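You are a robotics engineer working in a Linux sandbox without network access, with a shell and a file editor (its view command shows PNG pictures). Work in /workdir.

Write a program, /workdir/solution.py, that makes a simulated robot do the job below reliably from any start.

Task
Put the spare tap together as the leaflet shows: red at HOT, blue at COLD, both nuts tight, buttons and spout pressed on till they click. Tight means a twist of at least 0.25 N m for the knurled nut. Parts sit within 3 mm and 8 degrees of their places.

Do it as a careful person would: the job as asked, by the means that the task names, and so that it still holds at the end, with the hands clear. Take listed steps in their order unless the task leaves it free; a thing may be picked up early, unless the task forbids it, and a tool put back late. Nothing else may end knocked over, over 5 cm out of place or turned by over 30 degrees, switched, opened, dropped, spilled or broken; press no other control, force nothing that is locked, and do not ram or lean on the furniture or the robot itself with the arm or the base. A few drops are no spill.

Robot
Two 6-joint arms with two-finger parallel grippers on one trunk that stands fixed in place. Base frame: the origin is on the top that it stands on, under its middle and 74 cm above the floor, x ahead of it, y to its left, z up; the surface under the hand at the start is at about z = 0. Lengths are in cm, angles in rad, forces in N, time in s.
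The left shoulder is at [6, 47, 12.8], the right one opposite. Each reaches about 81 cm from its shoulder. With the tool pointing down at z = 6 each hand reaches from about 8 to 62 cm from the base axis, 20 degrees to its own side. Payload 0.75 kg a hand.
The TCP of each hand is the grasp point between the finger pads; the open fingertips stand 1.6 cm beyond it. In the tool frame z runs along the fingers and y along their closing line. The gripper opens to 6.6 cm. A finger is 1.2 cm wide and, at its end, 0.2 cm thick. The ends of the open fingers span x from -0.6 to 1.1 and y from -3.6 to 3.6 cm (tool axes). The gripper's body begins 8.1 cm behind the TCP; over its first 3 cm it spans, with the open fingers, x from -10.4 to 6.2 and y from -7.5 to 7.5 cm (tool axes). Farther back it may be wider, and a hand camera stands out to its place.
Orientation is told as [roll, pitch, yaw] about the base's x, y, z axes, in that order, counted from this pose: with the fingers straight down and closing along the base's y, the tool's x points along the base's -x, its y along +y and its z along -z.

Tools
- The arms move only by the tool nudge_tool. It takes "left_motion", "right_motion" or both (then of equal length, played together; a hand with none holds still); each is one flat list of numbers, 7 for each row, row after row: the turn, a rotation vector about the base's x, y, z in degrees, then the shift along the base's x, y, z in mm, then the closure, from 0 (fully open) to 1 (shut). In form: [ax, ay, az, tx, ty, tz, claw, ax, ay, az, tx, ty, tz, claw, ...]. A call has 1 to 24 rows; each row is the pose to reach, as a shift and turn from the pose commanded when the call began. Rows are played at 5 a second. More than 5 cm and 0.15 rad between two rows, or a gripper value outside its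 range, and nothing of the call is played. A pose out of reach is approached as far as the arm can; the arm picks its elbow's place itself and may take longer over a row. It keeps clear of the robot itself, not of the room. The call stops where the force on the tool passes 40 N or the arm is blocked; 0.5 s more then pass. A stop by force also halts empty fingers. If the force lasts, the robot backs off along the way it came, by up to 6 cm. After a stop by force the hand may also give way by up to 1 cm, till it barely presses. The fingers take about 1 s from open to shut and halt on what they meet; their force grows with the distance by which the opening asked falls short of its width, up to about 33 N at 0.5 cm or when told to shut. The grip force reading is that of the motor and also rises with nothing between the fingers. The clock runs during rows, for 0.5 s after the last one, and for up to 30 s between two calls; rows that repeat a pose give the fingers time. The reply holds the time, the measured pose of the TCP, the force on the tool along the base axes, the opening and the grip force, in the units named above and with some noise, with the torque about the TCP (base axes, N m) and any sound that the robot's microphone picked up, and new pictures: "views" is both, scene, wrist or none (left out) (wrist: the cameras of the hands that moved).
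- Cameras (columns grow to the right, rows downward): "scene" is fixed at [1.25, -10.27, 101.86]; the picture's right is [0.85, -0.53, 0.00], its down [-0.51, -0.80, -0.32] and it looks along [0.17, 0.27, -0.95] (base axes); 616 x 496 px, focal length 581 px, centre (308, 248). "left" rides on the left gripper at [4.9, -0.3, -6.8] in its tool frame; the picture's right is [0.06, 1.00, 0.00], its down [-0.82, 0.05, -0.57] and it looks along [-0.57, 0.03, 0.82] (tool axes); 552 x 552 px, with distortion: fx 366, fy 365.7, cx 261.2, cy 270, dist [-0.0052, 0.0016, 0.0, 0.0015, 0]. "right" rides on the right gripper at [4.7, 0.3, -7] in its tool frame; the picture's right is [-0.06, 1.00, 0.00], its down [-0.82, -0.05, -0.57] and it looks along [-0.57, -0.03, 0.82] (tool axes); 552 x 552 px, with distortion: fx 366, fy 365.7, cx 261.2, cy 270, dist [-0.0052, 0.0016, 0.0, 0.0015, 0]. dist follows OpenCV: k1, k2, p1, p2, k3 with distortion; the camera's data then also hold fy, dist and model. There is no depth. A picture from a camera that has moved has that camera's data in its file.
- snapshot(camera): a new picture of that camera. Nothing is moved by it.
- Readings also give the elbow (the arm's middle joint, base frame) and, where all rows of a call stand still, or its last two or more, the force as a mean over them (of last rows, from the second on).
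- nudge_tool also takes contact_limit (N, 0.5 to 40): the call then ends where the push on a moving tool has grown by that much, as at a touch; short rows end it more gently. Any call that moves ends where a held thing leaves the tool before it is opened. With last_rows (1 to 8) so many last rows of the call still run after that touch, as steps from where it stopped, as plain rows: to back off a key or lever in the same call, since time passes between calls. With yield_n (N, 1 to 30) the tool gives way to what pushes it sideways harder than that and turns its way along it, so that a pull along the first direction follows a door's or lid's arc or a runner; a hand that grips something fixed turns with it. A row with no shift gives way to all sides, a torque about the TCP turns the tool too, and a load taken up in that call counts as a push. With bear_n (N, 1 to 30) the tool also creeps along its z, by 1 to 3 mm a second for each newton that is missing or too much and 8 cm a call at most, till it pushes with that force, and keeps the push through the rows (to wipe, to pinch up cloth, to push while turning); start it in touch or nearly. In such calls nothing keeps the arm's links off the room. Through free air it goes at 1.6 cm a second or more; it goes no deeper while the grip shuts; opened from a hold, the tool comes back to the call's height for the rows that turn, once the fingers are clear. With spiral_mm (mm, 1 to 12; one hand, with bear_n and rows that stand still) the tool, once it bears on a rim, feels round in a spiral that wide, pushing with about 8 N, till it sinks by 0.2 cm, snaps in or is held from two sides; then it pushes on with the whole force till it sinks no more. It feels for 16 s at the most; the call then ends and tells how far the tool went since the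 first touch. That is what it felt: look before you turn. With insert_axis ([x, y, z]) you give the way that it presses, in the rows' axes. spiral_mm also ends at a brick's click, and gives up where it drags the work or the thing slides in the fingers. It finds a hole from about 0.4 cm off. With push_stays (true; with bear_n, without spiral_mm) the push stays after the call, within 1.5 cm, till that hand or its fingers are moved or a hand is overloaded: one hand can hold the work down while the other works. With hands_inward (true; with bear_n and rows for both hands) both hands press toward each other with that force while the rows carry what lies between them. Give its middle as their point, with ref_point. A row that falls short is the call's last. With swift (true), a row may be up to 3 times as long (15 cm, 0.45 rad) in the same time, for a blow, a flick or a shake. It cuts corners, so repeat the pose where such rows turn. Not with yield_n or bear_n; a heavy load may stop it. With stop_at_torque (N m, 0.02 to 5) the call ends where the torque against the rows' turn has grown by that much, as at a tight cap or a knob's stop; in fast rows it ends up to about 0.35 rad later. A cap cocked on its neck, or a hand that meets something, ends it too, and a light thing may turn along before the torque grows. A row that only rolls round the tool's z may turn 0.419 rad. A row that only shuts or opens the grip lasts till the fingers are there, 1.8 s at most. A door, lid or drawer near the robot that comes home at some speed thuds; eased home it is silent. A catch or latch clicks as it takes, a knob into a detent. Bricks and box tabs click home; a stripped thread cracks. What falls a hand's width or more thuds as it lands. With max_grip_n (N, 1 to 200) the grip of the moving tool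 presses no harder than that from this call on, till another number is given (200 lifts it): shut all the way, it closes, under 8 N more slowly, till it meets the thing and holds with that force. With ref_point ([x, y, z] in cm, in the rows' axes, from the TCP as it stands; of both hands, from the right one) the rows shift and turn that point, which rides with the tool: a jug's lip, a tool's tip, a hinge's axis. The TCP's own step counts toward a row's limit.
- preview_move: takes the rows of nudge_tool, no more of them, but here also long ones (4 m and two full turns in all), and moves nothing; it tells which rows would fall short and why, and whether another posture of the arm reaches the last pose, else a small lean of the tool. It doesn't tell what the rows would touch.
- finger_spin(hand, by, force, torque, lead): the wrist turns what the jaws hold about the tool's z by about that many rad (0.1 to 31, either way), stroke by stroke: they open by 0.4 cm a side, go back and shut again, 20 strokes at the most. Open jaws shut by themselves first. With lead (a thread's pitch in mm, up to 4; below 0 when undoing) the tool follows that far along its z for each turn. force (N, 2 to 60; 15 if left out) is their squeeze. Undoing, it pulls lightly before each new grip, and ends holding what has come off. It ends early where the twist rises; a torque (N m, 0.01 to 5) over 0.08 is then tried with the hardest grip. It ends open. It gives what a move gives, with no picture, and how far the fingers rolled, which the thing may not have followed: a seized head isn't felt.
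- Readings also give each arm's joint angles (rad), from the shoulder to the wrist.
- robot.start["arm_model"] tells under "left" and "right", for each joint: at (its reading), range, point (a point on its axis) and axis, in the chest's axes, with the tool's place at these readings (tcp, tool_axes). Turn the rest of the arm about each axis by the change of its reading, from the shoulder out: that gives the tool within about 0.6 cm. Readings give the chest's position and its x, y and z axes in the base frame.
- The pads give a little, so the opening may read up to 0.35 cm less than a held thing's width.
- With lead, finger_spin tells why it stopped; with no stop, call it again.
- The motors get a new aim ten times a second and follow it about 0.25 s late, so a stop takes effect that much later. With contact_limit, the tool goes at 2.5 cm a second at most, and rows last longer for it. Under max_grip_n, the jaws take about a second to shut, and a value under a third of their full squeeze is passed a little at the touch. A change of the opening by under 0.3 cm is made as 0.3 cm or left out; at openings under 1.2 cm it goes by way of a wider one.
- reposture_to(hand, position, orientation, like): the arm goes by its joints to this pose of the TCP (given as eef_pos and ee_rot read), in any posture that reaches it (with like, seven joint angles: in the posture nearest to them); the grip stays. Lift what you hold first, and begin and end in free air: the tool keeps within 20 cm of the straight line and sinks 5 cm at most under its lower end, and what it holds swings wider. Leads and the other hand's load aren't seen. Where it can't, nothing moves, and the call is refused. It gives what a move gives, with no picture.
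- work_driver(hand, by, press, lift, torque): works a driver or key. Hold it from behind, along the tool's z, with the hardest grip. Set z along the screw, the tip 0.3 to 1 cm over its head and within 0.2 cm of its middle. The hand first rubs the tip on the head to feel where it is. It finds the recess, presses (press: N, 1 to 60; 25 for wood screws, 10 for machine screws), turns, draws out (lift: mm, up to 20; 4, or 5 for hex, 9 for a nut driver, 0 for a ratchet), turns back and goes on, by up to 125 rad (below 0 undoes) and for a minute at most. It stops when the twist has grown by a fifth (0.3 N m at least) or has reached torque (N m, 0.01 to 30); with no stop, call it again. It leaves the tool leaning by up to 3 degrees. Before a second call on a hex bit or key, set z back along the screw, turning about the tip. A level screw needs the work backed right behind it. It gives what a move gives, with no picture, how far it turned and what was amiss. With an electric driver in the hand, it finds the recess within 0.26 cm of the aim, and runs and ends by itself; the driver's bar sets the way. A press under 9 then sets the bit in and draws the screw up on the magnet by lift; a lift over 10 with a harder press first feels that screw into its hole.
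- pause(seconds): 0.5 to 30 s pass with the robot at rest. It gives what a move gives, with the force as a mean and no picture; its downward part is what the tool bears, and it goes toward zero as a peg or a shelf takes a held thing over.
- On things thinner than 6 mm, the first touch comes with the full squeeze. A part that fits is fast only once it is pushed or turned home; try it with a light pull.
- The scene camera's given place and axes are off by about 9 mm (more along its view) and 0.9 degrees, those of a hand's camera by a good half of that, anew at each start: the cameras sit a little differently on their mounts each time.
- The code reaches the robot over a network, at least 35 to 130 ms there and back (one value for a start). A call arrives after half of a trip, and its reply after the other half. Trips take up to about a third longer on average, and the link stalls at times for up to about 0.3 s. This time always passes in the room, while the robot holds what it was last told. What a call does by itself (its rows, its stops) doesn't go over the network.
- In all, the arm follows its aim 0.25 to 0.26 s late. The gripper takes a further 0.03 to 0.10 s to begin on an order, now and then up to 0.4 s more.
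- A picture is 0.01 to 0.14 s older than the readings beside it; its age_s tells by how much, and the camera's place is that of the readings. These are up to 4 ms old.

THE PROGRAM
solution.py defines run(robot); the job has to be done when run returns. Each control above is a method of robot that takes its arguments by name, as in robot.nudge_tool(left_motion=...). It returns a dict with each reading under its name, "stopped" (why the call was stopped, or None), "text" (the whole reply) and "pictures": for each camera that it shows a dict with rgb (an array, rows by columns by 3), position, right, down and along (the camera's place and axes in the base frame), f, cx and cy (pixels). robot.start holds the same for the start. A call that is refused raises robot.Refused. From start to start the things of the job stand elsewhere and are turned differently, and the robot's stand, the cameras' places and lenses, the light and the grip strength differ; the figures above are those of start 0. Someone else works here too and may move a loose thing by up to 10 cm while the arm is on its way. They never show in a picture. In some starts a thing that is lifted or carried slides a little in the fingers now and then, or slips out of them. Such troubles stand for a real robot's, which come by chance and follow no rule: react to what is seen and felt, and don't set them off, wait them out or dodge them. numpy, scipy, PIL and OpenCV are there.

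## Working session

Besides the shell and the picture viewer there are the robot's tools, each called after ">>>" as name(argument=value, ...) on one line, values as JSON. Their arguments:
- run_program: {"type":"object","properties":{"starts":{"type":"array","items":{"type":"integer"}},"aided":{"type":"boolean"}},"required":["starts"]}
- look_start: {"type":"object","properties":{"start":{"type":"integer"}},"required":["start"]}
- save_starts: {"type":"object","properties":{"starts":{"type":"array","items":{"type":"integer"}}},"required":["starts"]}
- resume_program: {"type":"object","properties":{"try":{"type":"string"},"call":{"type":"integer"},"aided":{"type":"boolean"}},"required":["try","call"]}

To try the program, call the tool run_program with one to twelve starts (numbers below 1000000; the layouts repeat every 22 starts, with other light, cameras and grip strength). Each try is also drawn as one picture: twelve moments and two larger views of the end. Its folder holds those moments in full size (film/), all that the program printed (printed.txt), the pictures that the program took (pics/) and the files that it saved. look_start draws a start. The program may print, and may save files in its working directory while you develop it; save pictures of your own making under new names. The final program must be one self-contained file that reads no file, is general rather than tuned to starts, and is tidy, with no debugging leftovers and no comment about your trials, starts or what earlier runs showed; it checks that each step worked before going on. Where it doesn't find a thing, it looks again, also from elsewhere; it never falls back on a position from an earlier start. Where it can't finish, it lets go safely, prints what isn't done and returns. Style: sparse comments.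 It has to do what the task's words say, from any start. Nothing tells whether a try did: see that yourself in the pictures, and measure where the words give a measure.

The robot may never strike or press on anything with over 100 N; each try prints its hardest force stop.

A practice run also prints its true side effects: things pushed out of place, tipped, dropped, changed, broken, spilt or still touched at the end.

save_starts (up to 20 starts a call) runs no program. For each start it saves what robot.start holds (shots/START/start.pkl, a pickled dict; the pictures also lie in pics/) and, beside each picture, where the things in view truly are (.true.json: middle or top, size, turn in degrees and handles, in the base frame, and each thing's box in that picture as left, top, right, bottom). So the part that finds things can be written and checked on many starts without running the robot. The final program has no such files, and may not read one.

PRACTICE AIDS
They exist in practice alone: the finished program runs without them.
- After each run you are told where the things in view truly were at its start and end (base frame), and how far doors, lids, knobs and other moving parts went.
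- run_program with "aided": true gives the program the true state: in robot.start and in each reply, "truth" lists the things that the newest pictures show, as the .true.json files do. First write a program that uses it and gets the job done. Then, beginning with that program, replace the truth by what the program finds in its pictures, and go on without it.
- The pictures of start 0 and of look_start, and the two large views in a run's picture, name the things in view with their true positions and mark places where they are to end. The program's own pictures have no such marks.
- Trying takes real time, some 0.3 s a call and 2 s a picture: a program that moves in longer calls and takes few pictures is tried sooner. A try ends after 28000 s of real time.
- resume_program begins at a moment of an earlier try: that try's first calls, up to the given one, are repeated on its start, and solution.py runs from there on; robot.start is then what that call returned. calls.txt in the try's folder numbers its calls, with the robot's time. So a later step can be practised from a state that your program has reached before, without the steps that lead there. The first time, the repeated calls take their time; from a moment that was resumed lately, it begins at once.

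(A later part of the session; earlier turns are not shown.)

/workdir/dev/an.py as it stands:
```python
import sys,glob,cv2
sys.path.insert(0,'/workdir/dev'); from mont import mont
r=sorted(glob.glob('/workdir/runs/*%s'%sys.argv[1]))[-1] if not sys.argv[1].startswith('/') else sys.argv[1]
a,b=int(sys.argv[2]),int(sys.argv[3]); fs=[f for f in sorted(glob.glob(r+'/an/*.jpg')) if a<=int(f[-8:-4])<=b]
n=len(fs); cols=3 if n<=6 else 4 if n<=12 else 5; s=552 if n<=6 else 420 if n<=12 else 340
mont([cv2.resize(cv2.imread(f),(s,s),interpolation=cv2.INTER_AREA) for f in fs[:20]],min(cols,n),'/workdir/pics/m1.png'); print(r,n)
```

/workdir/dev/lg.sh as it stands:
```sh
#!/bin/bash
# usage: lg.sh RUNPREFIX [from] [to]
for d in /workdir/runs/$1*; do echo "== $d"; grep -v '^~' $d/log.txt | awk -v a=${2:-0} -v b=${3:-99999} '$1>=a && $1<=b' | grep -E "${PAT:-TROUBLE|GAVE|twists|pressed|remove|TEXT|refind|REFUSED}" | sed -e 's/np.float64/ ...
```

View /workdir/runs/017_start49/film.png

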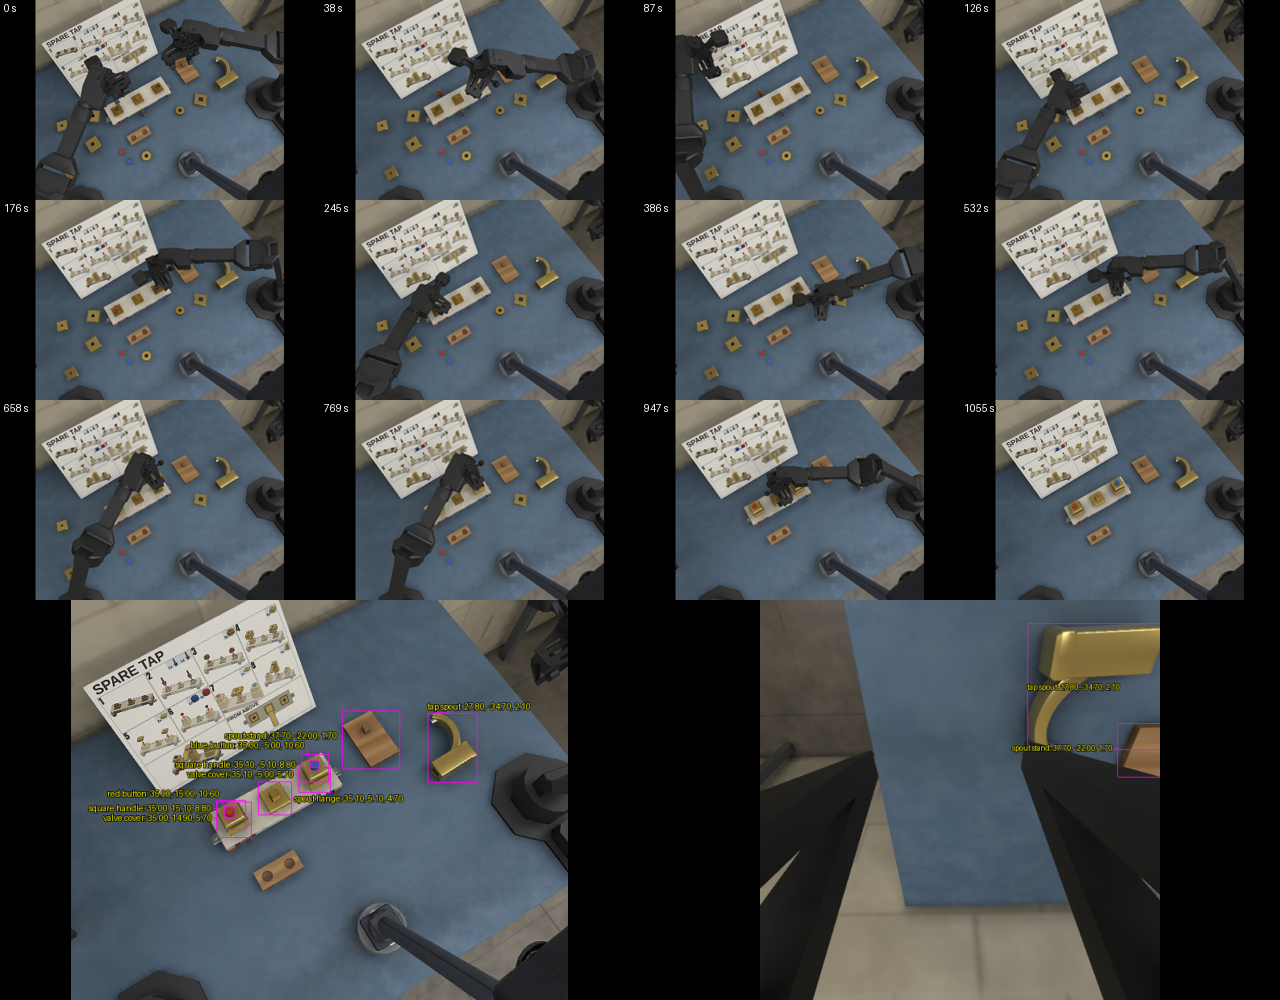

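```bash
cd /workdir; cat > dev/raw.sh <<'E'
#!/bin/bash
# raw.sh RUN from to [keep-pattern]
awk -v a=$2 -v b=$3 '($1=="~"?$2:$1)>=a && ($1=="~"?$2:$1)<=b' /workdir/runs/$1/log.txt | grep -E "${4:-^ |lower |saw}" | grep -vE "^ [0-9]+ +no fit leaf" | sed 's/  */ /g' | cut -c1-${W:-170}
E
chmod +x dev/raw.sh; python dev/an.py 017_start46 40 100; dev/raw.sh 017_start46 38 100 "^ |lower |saw (red cart|deck)"
```

```text
/workdir/runs/017_start46 10
~ 38 saw red cartridge q 0.67 n 26 chi 1 d 35 [ 0.5 0.47 0.02 0.08 -0.1 -6.38]
 38 new spout stand [ 35.77 -37.56 1.65] yaw 93 tilt 0 q 0.91 trust 0.76
 38 new spout [ 31.1 -46.02 2.46] yaw -83 tilt 89 q 0.87 trust 0.72
 38 CHECKPOINT 0
 38 plan red cartridge [ 25.65 -24.31 3.11] 28 48 cost 1.9 ('right', 8, array([40.2 , -0.05, 4.5 ]), True)
~ 40 saw deck q 0.54 n 32 chi 3 d 28 [-0.63 1.33 0.93 0.28 -0.06 0.09]
~ 40 saw red cartridge q 0.55 n 28 chi 1 d 19 [ 1.08 0.01 0.18 0.13 0.06 -0. ]
~ 42 saw red cartridge q 0.64 n 41 chi 1 d 13 [ 0.03 0.37 0.27 -0.03 -0.23 1.21]
 48 pick red cartridge right [-0.14 0.07 1.18 -0.57 0.17 0.05] [ 0.6 -0.4 2.5]
 49 gap 0.68 33.0
~ 54 saw deck q 0.94 n 166 chi 2 d 22 [-0.58 0.69 0.29 0.06 -0.11 0.05]
 54 no fit red cartridge vis 0.63 bare 0.00 q 0.39 n 14 d 10
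 54 refind 0.562107798092386 18.922137030927832
~ 54 saw red cartridge q 0.51 n 19 chi 0 d 10 [ 0.05 -0.19 0.41 -0.66 -0.11 0.34]
 54 held True [ 4.67 0.8 -1.2 2.59 -11.94 -0.66] 0.68
~ 57 saw deck q 0.98 n 138 chi 1 d 19 [-0.23 0.27 0.03 -0.05 -0.01 0.04]
~ 57 saw red cartridge q 0.51 n 19 chi 0 d 10 [ 0.08 -0.04 0.55 -0.15 -0.21 0.07]
 57 held True [ 4.79 0.85 -1.42 2.69 -12.07 -0.65] 0.68
 65 entry red cartridge [-0.75 0.56 19.98 -0.19 -0.62 0.12]
~ 66 right lower 0.40 of 2.01 [0.11 0.19 1.83] F [-0.3 -2.2 10.9] gap 0.68
 66 lowered red cartridge [-1.61 1.1 18.25 0. -0.32 0. ] [-0.3 -2.2 10.9]
~ 67 saw deck q 0.97 n 136 chi 0 d 19 [ 0.05 0.07 -0.09 -0.04 -0.03 0.04]
~ 67 saw red cartridge q 0.58 n 19 chi 0 d 10 [ 0.15 0.05 0.11 0.08 -0.18 0.03]
 67 held True [ 4.79 0.86 -1.48 2.65 -12.22 -0.67] 0.68
~ 69 saw deck q 0.98 n 138 chi 0 d 19 [ 0.09 -0.03 0.15 -0.01 -0.04 -0.04]
~ 69 saw red cartridge q 0.54 n 20 chi 0 d 10 [ 0.01 0. 0.37 -0.06 -0.07 0.34]
 69 held True [ 4.86 0.88 -1.62 2.7 -12.25 -0.79] 0.68
 76 entry red cartridge [-0.4 -0.01 19.92 -0.14 0.81 0.09]
~ 77 right lower 0.40 of 1.98 [-0. 0. 1.78] F [-4.6 -6.2 8.2] gap 0.68
~ 78 right lower 0.65 of 1.98 [-0. 0. 1.78] F [-2.2 -4. 11.8] gap 0.68
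~ 79 right lower 0.90 of 1.98 [0.01 0.01 1.77] F [-0.9 -4.2 16.9] gap 0.68
 79 lowered red cartridge [-0.85 0.33 17.88 0.29 0.85 -0.06] [-0.9 -4.2 16.9]
~ 80 saw deck q 0.94 n 130 chi 1 d 19 [-0.23 0.3 -0.05 0.03 -0.01 0.06]
~ 80 saw red cartridge q 0.55 n 20 chi 0 d 10 [ 0.08 -0.08 0.15 0.04 -0.12 0.38]
 80 held True [ 4.87 0.84 -1.67 2.76 -12.34 -0.95] 0.68
~ 82 saw deck q 0.98 n 138 chi 0 d 19 [ 0.17 0.03 0.04 -0.03 -0.04 0.02]
~ 82 saw red cartridge q 0.52 n 20 chi 0 d 10 [-0.04 0.02 0.15 0.02 0.01 -0.54]
 82 held True [ 4.91 0.84 -1.71 2.68 -12.31 -0.72] 0.68
 90 entry red cartridge [ 1.19 -0.17 17.44 -0.52 -1.1 -0. ]
~ 91 right lower 0.40 of 1.77 [0.01 0.03 1.74] F [-0.2 -2.5 14.8] gap 0.68
 91 lowered red cartridge [ 0.83 -0.01 17.27 -0.14 -0.45 -0.01] [-0.2 -2.5 14.8]
~ 92 saw deck q 0.97 n 139 chi 1 d 19 [-0.09 -0.14 -0.03 -0.09 0.01 0.06]
~ 92 saw red cartridge q 0.56 n 20 chi 0 d 10 [ 0.12 0.03 0.2 0.52 -0.03 0.26]
 92 held True [ 4.87 0.74 -1.85 2.56 -12.33 -0.85] 0.68
~ 94 saw deck q 0.99 n 138 chi 1 d 19 [-0.05 0.18 -0.04 0. -0.01 -0.08]
~ 94 saw red cartridge q 0.55 n 20 chi 0 d 10 [ 0.1 -0.03 0.44 0.16 -0.21 -0.05]
 94 held True [ 4.95 0.7 -2. 2.53 -12.47 -0.85] 0.68
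 99 entry red cartridge [-0.92 0.14 19.36 0.56 0.66 -0.33]
~ 100 right lower 0.40 of 1.92 [0.01 0.01 1.85] F [-1.8 -3.8 10.4] gap 0.68
```

View /workdir/pics/m1.png

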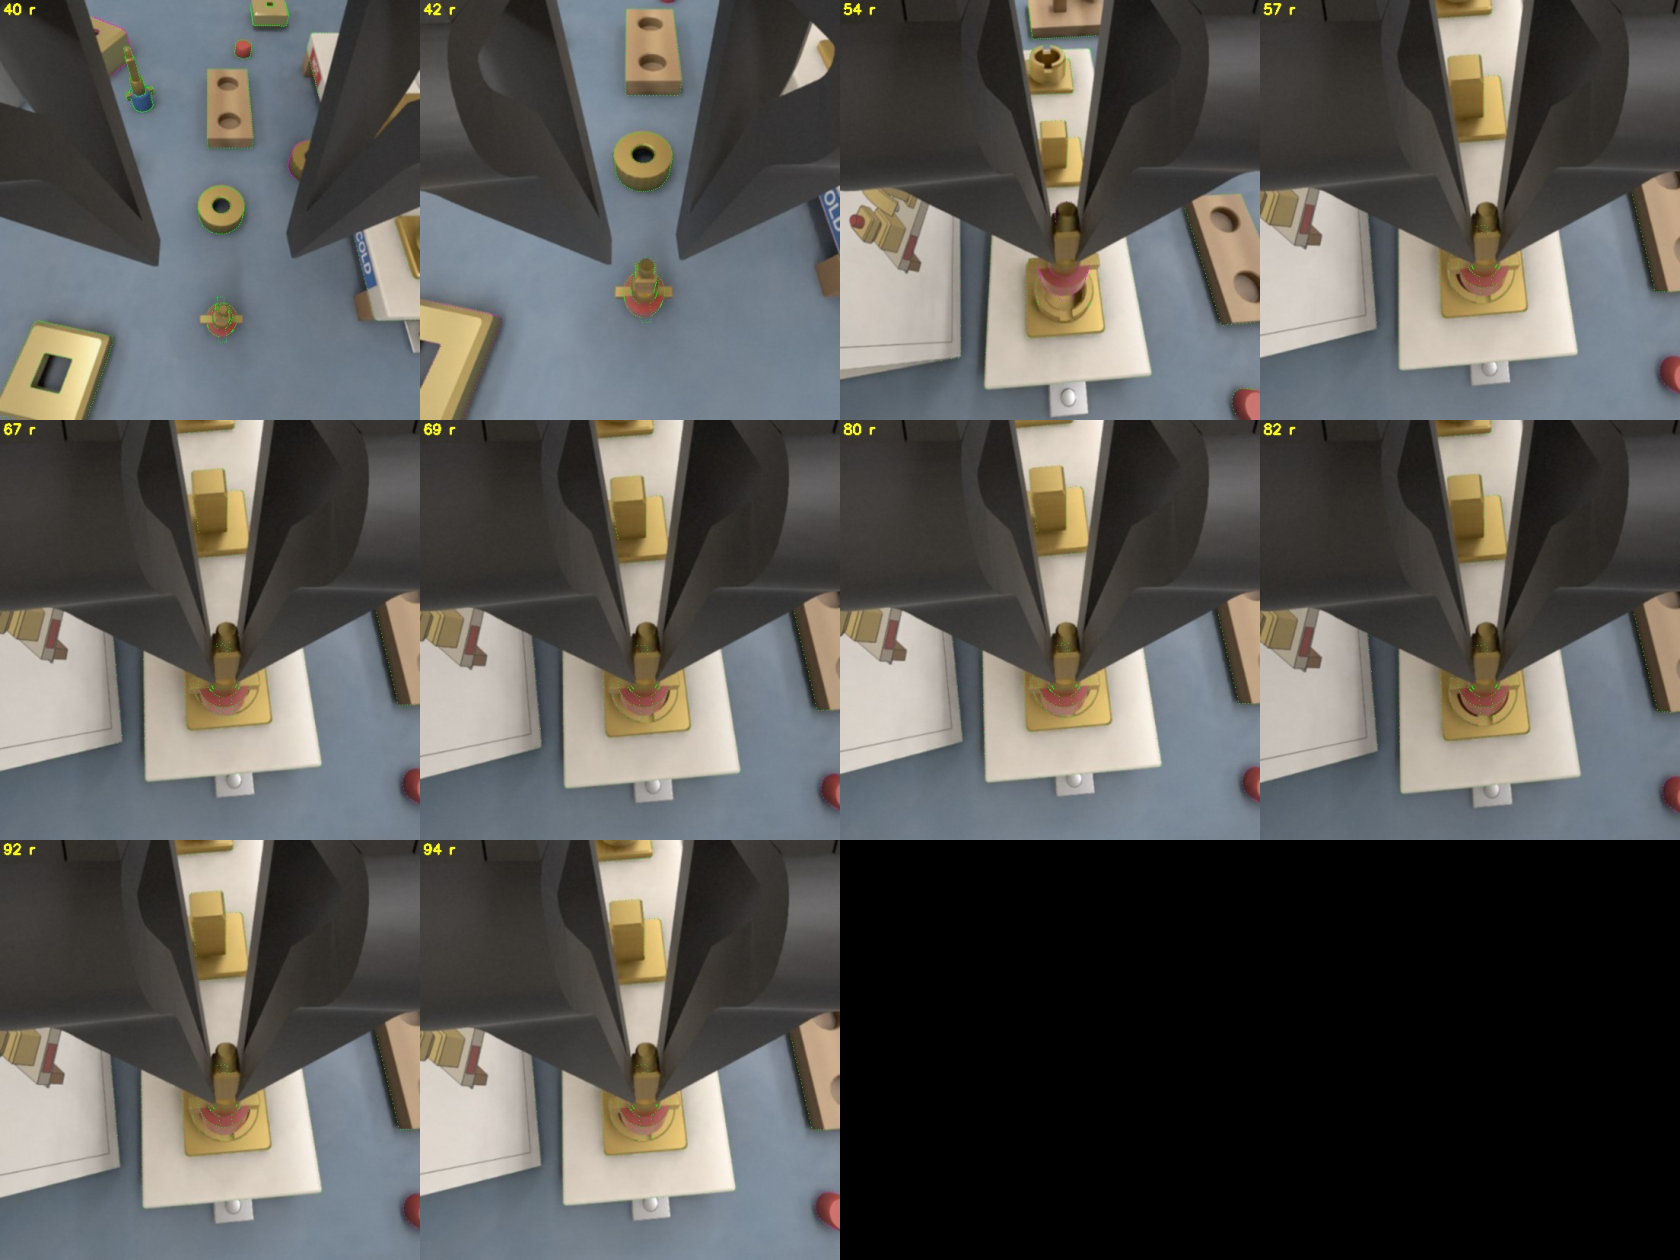

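```bash
cd /workdir; for s in 52 54 55 56; do PAT="TROUBLE|GAVE|remove|TEXT.*(left the|reach|thud|blocked|force)|refind|REFUSED|False" W=200 dev/lg.sh 017_start$s | head -16; done
```

```text
== /workdir/runs/017_start52
 28 remove handle [ 21.83 -17.28 1.05]
 35 remove flange [13.95 -4.11 0.65]
 254 refind 0.8086987331384626 37.74683873881408
 265 refind 0.1906592833627463 10.005852977886814
 265 held False [ -1.38 0.08 -4.39 1.56 -22.37 -0.5 ] 3.54
 267 refind 0.23594430560854493 12.616319329641488
 267 held False [ -1.38 0.08 -4.39 1.56 -22.37 -0.5 ] 3.52
 274 remove nut [ 34.46 -21.37 7.16]
 274 TROUBLE the nut slipped out
 354 TROUBLE the nut was not found
 413 remove blue button [28.75 9.02 0.57]
 430 TROUBLE the nut was not found
 505 TROUBLE the nut was not found
 577 TROUBLE the nut was not found
 655 TROUBLE the nut was not found
== /workdir/runs/017_start54
 75 plan blue cartridge [19.64 21.52 3.11] 24 30 cost 6.5 ('left', 0, array([22.5, 0. , 0. ]), False)
 392 plan cover [26.69 35.12 1.64] 28 28 cost 7.2 ('left', -8, array([ 9., -12., 0.]), False)
 515 plan handle [0.26 9.78 1.05] 3 28 cost 10.7 ('left', 26, array([ 9. , -10.5, 0. ]), False)
 528 TROUBLE no clear way
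 531 TROUBLE no clear way
 534 TROUBLE no clear way
 537 TROUBLE no clear way
 540 TROUBLE no clear way
 543 TROUBLE no clear way
 546 TROUBLE no clear way
 549 TROUBLE no clear way
 552 GAVE UP no clear way
 552 TROUBLE no clear way
 552 TROUBLE no clear way
 552 TROUBLE no clear way
== /workdir/runs/017_start55
 73 placed red cartridge False [ 0. -0. -0. -0. 0. 0.]
 112 placed blue cartridge False [0. 0. 0. 0. 0. 0.]
 381 plan cover [21.88 26.37 1.65] 22 28 cost 5.6 ('left', 0, array([10.5, -7.5, 0. ]), False)
 583 plan blue button [1.14 8.9 0.58] 3 84 cost 12.3 ('left', 26, array([12., 0., 0.]), False)
 658 refind 0.31775531881500607 26.34380438534589
 658 held False [-0.37 0. -0.33 0. -0. 0. ] 5.35
 661 refind 0.43438422317353903 46.42373983513494
 661 held False [-0.37 0. -0.33 0. -0. 0. ] 5.32
 679 remove flange [35.18 -5.64 5. ]
 679 TROUBLE the flange slipped out
 695 TEXT nudge_tool ['heard: thud']
 699 remove handle [ 50.01 -25.89 1.05]
 701 remove flange [ 49.57 -25.36 0.65]
 703 remove flange [ 49.51 -25.36 0.66]
 713 TEXT nudge_tool ['stopped in row 7 (right hand): the held thing left the tool; ']
== /workdir/runs/017_start56
 565 refind 0.8584913756027941 62.73487574461896
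 615 refind 0.6944725678415548 40.95904586202006
 633 refind 0.4673367631257304 29.834001585806117
 633 held False [-1.24 -0.67 4.3 1.26 13.42 1.01] 4.41
 635 refind 0.4244455945404137 27.44862634883207
 635 held False [-1.24 -0.67 4.3 1.26 13.42 1.01] 4.41
 653 refind 0.4305808089885585 26.983927276485108
 653 held False [-1.24 -0.67 4.3 1.26 13.42 1.01] 4.41
 655 refind 0.3645608571076922 22.81972954855246
 655 held False [-1.24 -0.67 4.3 1.26 13.42 1.01] 4.41
 674 refind 0.3648929174273622 22.715042276382448
 674 held False [-1.24 -0.67 4.3 1.26 13.42 1.01] 4.37
 676 refind 0.5578968800429469 20.018870020928603
 677 TEXT nudge_tool ['stopped in row 10 (right hand): the held thing left the tool; ']
 677 TROUBLE the arm was stopped
```

```bash
cd /workdir; python dev/an.py 017_start52 240 280; cp pics/m1.png pics/m2.png; dev/raw.sh 017_start52 240 275 "^ |lower |saw nut";  python dev/an.py 017_start55 645 720; dev/raw.sh 017_start55 640 722 "^ |lower |saw fla"
```

```text
/workdir/runs/017_start52 4
 245 entry nut [ 0.5 0.7 55.67 2.2 -0.15 -0.24]
~ 246 right lower 0.40 of 5.58 [-0.55 -1.1 3.91] F [ 1.8 1.4 10.3] gap 3.96
~ 247 right lower 0.65 of 5.58 [-0.55 -1.04 3.79] F [ 1.7 1.6 11.2] gap 3.96
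~ 248 right lower 0.90 of 5.58 [-0.51 -1.01 3.68] F [ 1.5 -0.1 11.1] gap 3.94
~ 249 right lower 1.15 of 5.58 [-0.6 -1.08 3.42] F [1.4 0.5 9.7] gap 3.96
~ 250 right lower 1.40 of 5.58 [-0.56 -1.1 3.19] F [-0.1 -0.1 11.2] gap 3.96
~ 251 right lower 1.65 of 5.58 [-0.53 -1.03 3.01] F [ 1.3 1.3 10.3] gap 3.94
~ 252 right lower 1.90 of 5.58 [-0.55 -1.03 2.9 ] F [ 1.6 1.6 11.6] gap 3.94
~ 253 right lower 2.15 of 5.58 [-0.54 -0.98 2.7 ] F [ 1.6 2.6 14.8] gap 3.92
 253 lowered nut [ 0.6 -11.25 27.03 -0.11 -1.04 0.63] [ 1.6 2.6 14.8]
 254 no fit nut vis 1.00 bare 0.00 q 0.13 n 7 d 10
 254 refind 0.8086987331384626 37.74683873881408
~ 254 saw nut q 0.70 n 35 chi 0 d 9 [ 0.21 0.4 0.09 1.73 -1.08 1.08]
 254 held True [ -1.53 0.11 -4.69 0.78 -23.75 -0.95] 3.92
~ 256 saw nut q 0.72 n 44 chi 1 d 9 [-0.14 -0.66 -0.4 -2.53 0.06 -0.42]
 256 held True [ -1.38 0.08 -4.39 1.56 -22.37 -0.5 ] 3.92
 258 entry nut [-0.15 0.1 38.29 -1.48 0.45 0.51]
~ 259 right lower 0.40 of 3.82 [-0.67 -0.79 2.07] F [ 0.4 -0.4 5.4] gap 3.65
~ 260 right lower 0.80 of 3.82 [-0.66 -0.79 1.99] F [ 1.8 -0.1 9. ] gap 3.63
~ 261 right lower 1.20 of 3.82 [-0.62 -0.75 1.87] F [ 2.4 0.7 14. ] gap 3.61
~ 262 right lower 1.45 of 3.82 [-0.59 -0.77 1.61] F [ 1.8 1.6 13.8] gap 3.59
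~ 263 right lower 1.70 of 3.82 [-0.56 -0.71 1.51] F [ 2.9 1.1 14.1] gap 3.56
~ 264 right lower 1.95 of 3.82 [-0.58 -0.74 1.4 ] F [ 4. 2.5 20.1] gap 3.54
 264 lowered nut [ -1.27 -10. 14.23 -2.42 0.23 0.93] [ 4. 2.5 20.1]
 265 no fit nut vis 0.86 bare 0.00 q 0.06 n 4 d 9
 265 refind 0.1906592833627463 10.005852977886814
 265 held False [ -1.38 0.08 -4.39 1.56 -22.37 -0.5 ] 3.54
 267 no fit nut vis 1.00 bare 0.00 q 0.20 n 11 d 9
 267 no fit blue cartridge vis 0.51 bare 0.00 q 0.00 n 0 d 10
 267 refind 0.23594430560854493 12.616319329641488
 267 held False [ -1.38 0.08 -4.39 1.56 -22.37 -0.5 ] 3.52
 273 entry nut [ 0.94 0. 20.04 0.03 0.47 0.14]
~ 274 right lower 0.40 of 2.00 [-0.61 -0.93 0.88] F [ 5.1 7.3 13.3] gap 3.48
 274 lowered nut [ 0.23 -11.65 8.97 -2.07 0.01 0.42] [ 5.1 7.3 13.3]
 274 remove nut [ 34.46 -21.37 7.16]
 274 TROUBLE the nut slipped out
/workdir/runs/017_start55 13
~ 642 saw flange q 0.83 n 33 chi 2 d 30 [ 0.18 0.37 -0.11 0.02 0.05 0.97]
 642 placed blue button True [-0.31 -0.07 -0.02 0.17 -0.18 0. ]
 642 CHECKPOINT 10
 642 plan flange [ 42.2 -11.47 0.7 ] 1 52 cost 5.7 ('right', -16, array([35.26, -5.38, 3.98]), True)
~ 644 saw flange q 0.83 n 97 chi 4 d 16 [-0.04 -0.08 1.18 -0.01 -0.1 -0.11]
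~ 646 saw flange q 0.84 n 133 chi 4 d 11 [ 0.45 -0.07 1.3 0.01 0.14 -0.14]
 646 no fit handle vis 0.60 bare 0.00 q 0.41 n 14 d 15
 652 pick flange right [ 0.28 -0.3 0.35 -0.05 0.25 -0.35] [ 6.3 5.1 -1.6]
 653 gap 5.35 32.9
 658 no fit flange vis 1.00 bare 0.40 q 0.15 n 17 d 9
 658 refind 0.31775531881500607 26.34380438534589
 658 held False [-0.37 0. -0.33 0. -0. 0. ] 5.35
 661 no fit flange vis 1.00 bare 0.00 q 0.43 n 46 d 9
 661 refind 0.43438422317353903 46.42373983513494
 661 held False [-0.37 0. -0.33 0. -0. 0. ] 5.32
 669 entry flange [ 0.75 0.33 37.43 0.78 0.19 -0.07]
~ 670 right lower 0.40 of 3.74 [ 0.03 -0.04 3.44] F [ 0.3 -0.4 23. ] gap 5.35
~ 671 right lower 0.65 of 3.74 [ 0.09 -0.02 2.97] F [ 1.3 2.8 22.3] gap 5.35
~ 672 right lower 0.90 of 3.74 [ 0.09 -0.04 2.9 ] F [ 0.3 2.1 24.6] gap 5.35
~ 673 right lower 1.15 of 3.74 [ 0.1 -0.06 2.41] F [-0.5 1.7 25.2] gap 5.35
~ 674 right lower 1.40 of 3.74 [-0.02 -0.18 1.23] F [ 1.4 3.7 16.9] gap 4.96
~ 675 right lower 1.80 of 3.74 [-0.01 -0.18 1.17] F [ 0.8 1.5 20.8] gap 4.96
~ 676 right lower 2.20 of 3.74 [-0.1 -0.28 0.39] F [ 0.5 2.5 21.2] gap 4.73
~ 677 right lower 2.60 of 3.74 [-0.09 -0.27 0.38] F [ 0.3 1.2 25.4] gap 4.73
~ 678 right lower 2.85 of 3.74 [-0.08 -0.26 0.37] F [-0.4 0.3 27.5] gap 4.73
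~ 679 right lower 3.10 of 3.74 [-0.07 -0.24 0.37] F [-1.9 -1. 29.1] gap 4.73
 679 lowered flange [ 0.9 2.7 3.7 0.84 -0.64 0.02] [-1.9 -1. 29.1]
 679 remove flange [35.18 -5.64 5. ]
 679 TROUBLE the flange slipped out
 695 TEXT nudge_tool ['heard: thud']
 697 new handle [ 50.01 -25.89 1.05] yaw 18 tilt 0 q 0.53 trust 0.41
 699 no fit handle vis 1.00 bare 0.11 q 0.40 n 19 d 29
 699 remove handle [ 50.01 -25.89 1.05]
~ 699 saw flange q 0.53 n 34 chi 0 d 30 [ 1.68 -0.9 0.57 0.16 -0.07 -0.52]
 699 new flange [ 49.57 -25.36 0.65] yaw 18 tilt 0 q 0.53 trust 0.50
 699 plan flange [ 49.57 -25.36 0.65] 22 52 cost 1.6 ('right', 0, array([35.26, -5.39, 3.97]), True)
 701 no fit flange vis 1.00 bare 0.00 q 0.44 n 54 d 16
 701 remove flange [ 49.57 -25.36 0.65]
~ 701 saw flange q 0.60 n 75 chi 10 d 16 [-1.43 0.12 3.45 0.05 -0.1 0.08]
 701 new flange [ 49.51 -25.36 0.66] yaw 18 tilt 0 q 0.60 trust 0.60
 703 no fit flange vis 1.00 bare 0.00 q 0.43 n 74 d 10
 703 remove flange [ 49.51 -25.36 0.66]
 703 saw flange q 0.70 n 122 chi 46 d 10 [-1.59 -0.64 4.65 -0.03 -0.61 -0.04]
 703 new flange [ 49.49 -25.42 0.73] yaw 18 tilt 0 q 0.70 trust 0.70
 711 pick flange right [-1.02 0.47 1.99 0.51 3.13 -0.21] [-7.1 -4.2 0. ]
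 712 gap 5.35 33.1
 713 TEXT nudge_tool ['stopped in row 7 (right hand): the held thing left the tool; the commanded pose is now the measured one']
 713 TROUBLE the arm was stopped
 713 remove flange [ 49.4 -25.39 3.38]
~ 717 saw flange q 0.64 n 43 chi 0 d 29 [-0.1 -0.75 0.13 0.01 0.07 0.16]
 717 new flange [ 49.51 -25.49 0.65] yaw 19 tilt 0 q 0.64 trust 0.60
 717 plan flange [ 49.51 -25.49 0.65] 22 52 cost 1.6 ('right', 0, array([35.25, -5.39, 3.97]), True)
~ 719 saw flange q 0.59 n 72 chi 4 d 16 [-0.71 0.52 1.77 0.11 -0.18 -0.08]
 719 remove flange [ 49.48 -25.47 0.66]
~ 719 saw flange q 0.74 n 92 chi 22 d 16 [-0.94 -0.47 4.85 -0.09 -0.21 0.01]
 719 new flange [ 49.4 -25.55 0.67] yaw 19 tilt 0 q 0.74 trust 0.74
 721 no fit flange vis 1.00 bare 0.00 q 0.37 n 66 d 10
 721 remove flange [ 49.4 -25.55 0.67]
 721 saw flange q 0.70 n 123 chi 40 d 10 [-1.21 -0.01 4.32 0.04 -0.46 -0.07]
 721 new flange [ 49.41 -25.55 0.74] yaw 19 tilt 0 q 0.70 trust 0.70
```

View /workdir/pics/m2.png

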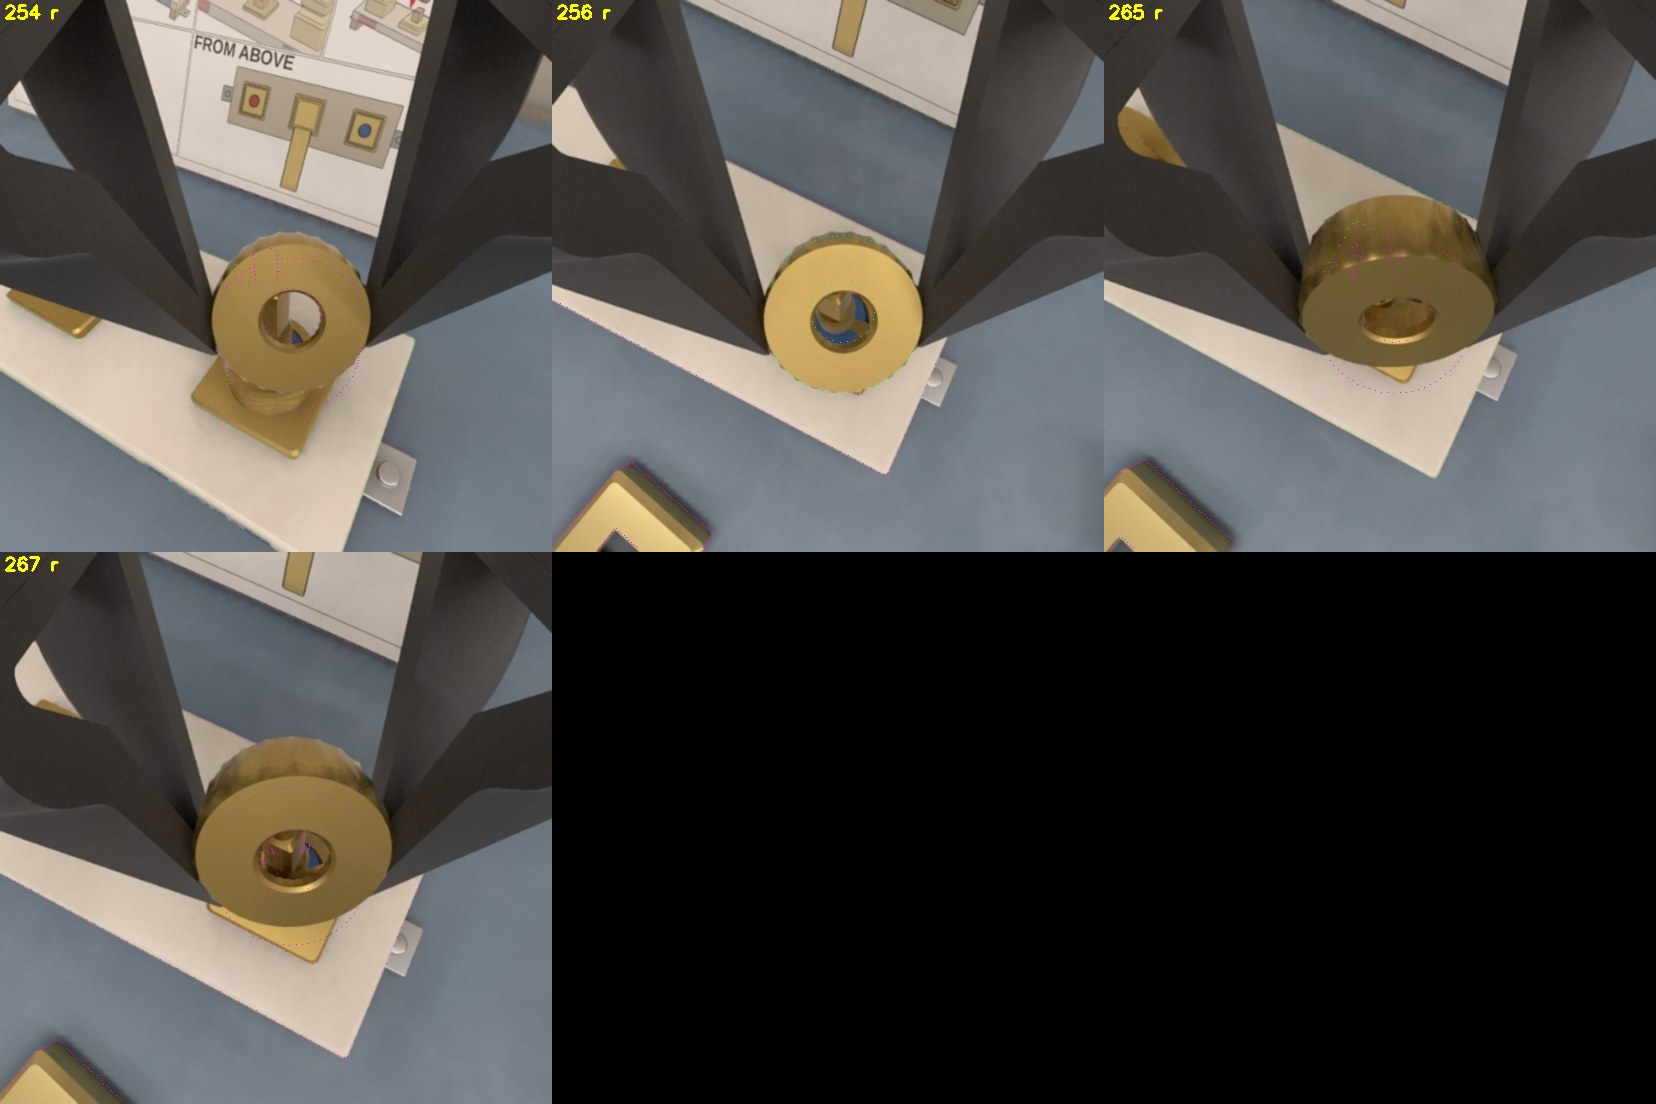

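View /workdir/pics/m1.png

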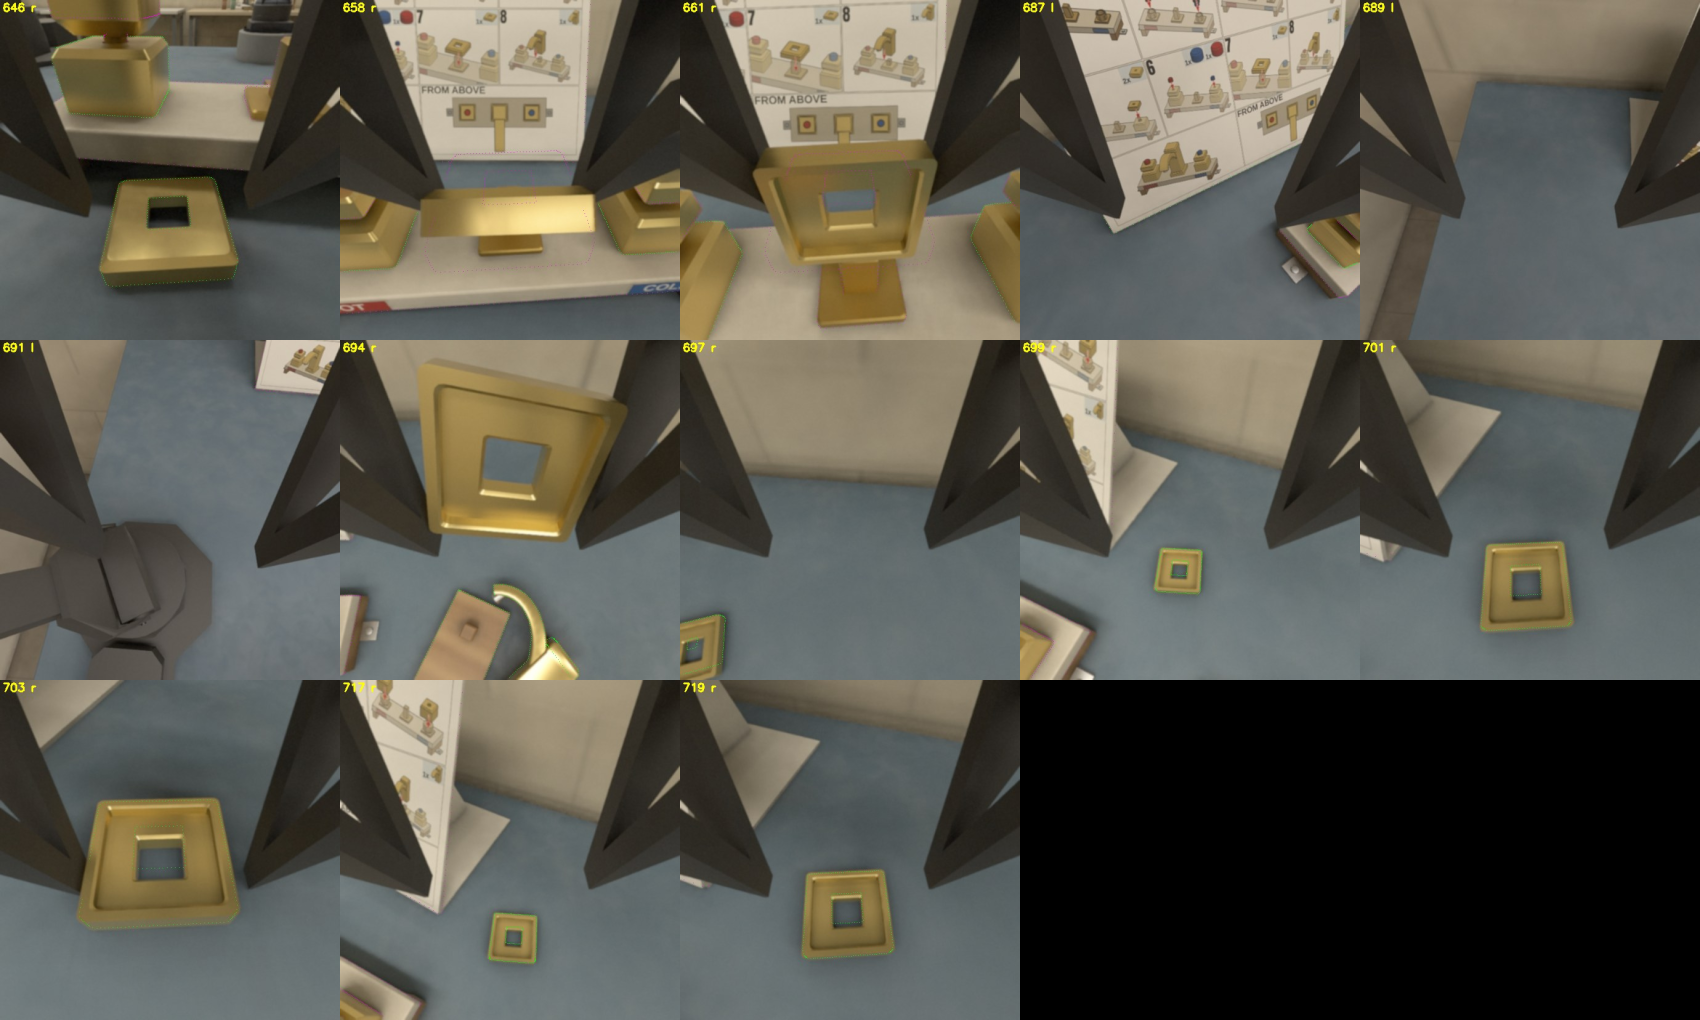

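```bash
cd /workdir; dev/raw.sh 017_start52 232 246 "^ |lower |adjust" | cut -c1-250;  python dev/an.py 017_start56 596 680; dev/raw.sh 017_start56 560 680 "^ |saw spout q" | grep -v "no fit [b-r]"
```

```text
 234 held True [ 0.25 -0.04 0.54 0.19 3.14 0.02] 3.96
 237 held True [ 0.21 -0.02 0.53 0.25 4.02 0.08] 3.96
~ 238 right adjust [ 9.31 8.22 12.67 2.01 -2.48 0.21] want [ 0. -29.76 0. 0. -51.79 -4.47] got [ 0.08 -28.86 3.69 2.84 -61.16 -12.03] lag [ 1. 35.24 4.1 0.76 1.08 -2.86] 
~ 239 right adjust [ 0.22 -1.07 2.07 -1.41 1.04 -0.47] want [-2.5 -1.96 0. 0. 3.41 6.4 ] got [-0.52 -4.67 2.34 -1.11 1.04 6.92] lag [ 2.75 32.23 6.44 -0.35 -9.48 -2.35] [
~ 240 right adjust [ 0.58 -0.19 0.96 -1.44 1.12 -0.07] want [-1.35 0. 0. 0. 0. 0. ] got [-0.22 -0.65 0.85 0.03 -0.19 -0.24] lag [ 3.29 31.58 7.29 -0.31 -9.67 -2.6 ] [ 3.6
~ 241 right adjust [ 0.68 0.01 0.96 -1.44 1.12 -0.07] want [-1.16 0. 0. 0. 0. 0. ] got [-0.02 -0.54 0.35 -0. 0.19 -0.01] lag [ 4.09 31.04 7.64 -0.32 -9.49 -2.61] [ 2.7 3.
~ 242 right adjust [ 0.78 0.12 0.86 -1.44 1.12 -0.07] want [-1.09 0. 0. 0. -2.19 0. ] got [-1.72 0.72 -2.04 -1.63 1.34 4.98] lag [ 3.12 31.76 5.6 -1.95 7.42 2.37] [ 1. 0.
~ 243 right adjust [-0.13 0.62 0.54 -1.4 1.16 0.29] want [ 0. 0. 0. 2.67 0. -5.07] got [-1.37 -0.56 -0.39 4.25 -4.97 -3.43] lag [ 1.74 31.2 5.2 -2.65 2.45 1.05] [ 2.1 1.8
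~ 244 right adjust [-0.81 -0.44 0.11 -1.78 1.26 0.24] want [ 0. 0. 0. 0.8 4.87 -3.59] got [-1.23 -0.55 0.17 3.47 13.13 -2.61] lag [ 0.51 30.65 5.37 -0.46 -0.52 1.54] [ 0.
~ 245 right adjust [ 1.49 1.39 0.19 -1.42 0.61 0.23] want [ 0. 0. 0. 0. -8.48 -3.59] got [ 0.52 -0.08 -0.33 -2.32 -12.52 1.46] lag [ 1.03 30.56 5.04 -2.78 2.33 6.3 ] [ 2.
 245 entry nut [ 0.5 0.7 55.67 2.2 -0.15 -0.24]
~ 246 right lower 0.40 of 5.58 [-0.55 -1.1 3.91] F [ 1.8 1.4 10.3] gap 3.96
/workdir/runs/017_start56 10
 560 gap 5.34 33.5
 565 refind 0.8584913756027941 62.73487574461896
 565 held True [-0.65 -0.21 0.38 -0.12 32.96 -0.27] 5.34
 568 held True [-0.05 -0.11 0.56 -0.04 34.57 -0.2 ] 5.34
 574 entry flange [-0.33 -0.1 39.86 -0.14 0.36 -0.03]
 586 lowered flange [ 0.38 0.49 -0.16 -0.02 0.44 -0.38] [-4.5 3. 11. ]
 587 saw flange q 0.95 n 63 chi 61 d 9 [ 0.63 -0.11 -2.31 -0.02 -5.88 0.03]
 587 held True [ 1.69 -0. 2.12 -0.07 40.42 -0.22] 5.34
 592 placed flange True [-0.17 0.1 0.32 -0.43 0.9 0.53]
 592 CHECKPOINT 11
 592 plan spout [ 42.13 -25.96 2.64] 6 22 cost 1.3 ('right', -52, array([40.56, 10.55, 5.27]), True)
~ 595 saw spout q 0.59 n 83 chi 27 d 19 [ 0.94 -1.67 -4.32 0.01 -0.67 0.04]
~ 597 saw spout q 0.46 n 55 chi 7 d 13 [-0.75 -0.73 0.57 0.1 0.07 -0.87]
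 605 pick spout right [ 0.45 0.44 -5.36 -1.49 -2.81 -0.4 ] [14.4 -2.9 10. ]
 606 gap 4.37 32.7
 609 saw spout q 0.56 n 46 chi 57 d 11 [ 0.99 -3.21 -1.03 -5.57 -0.47 -1.99]
 609 held True [ 0.64 -0.39 7.12 1.92 5.55 0.89] 4.37
~ 612 saw spout q 0.46 n 37 chi 3 d 11 [-0.74 0.69 -0.33 0.56 0.64 0.35]
 612 held True [ 0.92 -0.52 7.13 1.57 5.13 1.13] 4.37
 615 no fit spout vis 0.51 bare 0.00 q 0.20 n 14 d 11
 615 refind 0.6944725678415548 40.95904586202006
~ 615 saw spout q 0.69 n 42 chi 0 d 11 [ 0.04 0.64 0.11 0.56 0.01 -0.25]
 615 held True [-1.24 -0.67 4.3 1.26 13.42 1.01] 4.37
 623 entry spout [-1.85 -0.49 22.07 -0.24 -0.66 -0.83]
 632 lowered spout [-4.55 6.4 20.03 2.81 3.52 -1.12] [ -4.6 -10.6 15.2]
 633 no fit spout vis 0.51 bare 0.00 q 0.14 n 9 d 11
 633 refind 0.4673367631257304 29.834001585806117
 633 held False [-1.24 -0.67 4.3 1.26 13.42 1.01] 4.41
 635 no fit spout vis 0.51 bare 0.00 q 0.14 n 9 d 11
 635 refind 0.4244455945404137 27.44862634883207
 635 held False [-1.24 -0.67 4.3 1.26 13.42 1.01] 4.41
 641 entry spout [-0.06 -0.03 28.38 -1.51 -0.86 -0.6 ]
 652 lowered spout [ 1.57 9.34 20.71 3.32 1.88 -1.58] [-2.1 -5.7 16.2]
 653 no fit spout vis 0.51 bare 0.00 q 0.18 n 14 d 11
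 653 refind 0.4305808089885585 26.983927276485108
 653 held False [-1.24 -0.67 4.3 1.26 13.42 1.01] 4.41
 655 no fit spout vis 0.51 bare 0.00 q 0.20 n 14 d 11
 655 refind 0.3645608571076922 22.81972954855246
 655 held False [-1.24 -0.67 4.3 1.26 13.42 1.01] 4.41
 663 entry spout [ 0.66 -0.12 27.08 -0.75 -0.72 -1.45]
 673 lowered spout [-0.63 8.89 20.58 3.15 1.89 -1.06] [ 0.2 -2.7 15.6]
 674 no fit spout vis 0.51 bare 0.00 q 0.18 n 14 d 11
 674 refind 0.3648929174273622 22.715042276382448
 674 held False [-1.24 -0.67 4.3 1.26 13.42 1.01] 4.37
 676 no fit spout vis 0.51 bare 0.00 q 0.26 n 21 d 11
 676 refind 0.5578968800429469 20.018870020928603
~ 676 saw spout q 0.54 n 20 chi 0 d 7 [-0.12 -0.21 0.33 -0.14 0.08 -0.1 ]
 676 held True [ 4.64 -1.08 8.76 7.28 84.55 0.28] 4.41
 677 TEXT nudge_tool ['stopped in row 10 (right hand): the held thing left the tool; the commanded pose is now the measured one']
 677 TROUBLE the arm was stopped
 677 remove spout [36.34 8.28 16.93]
```

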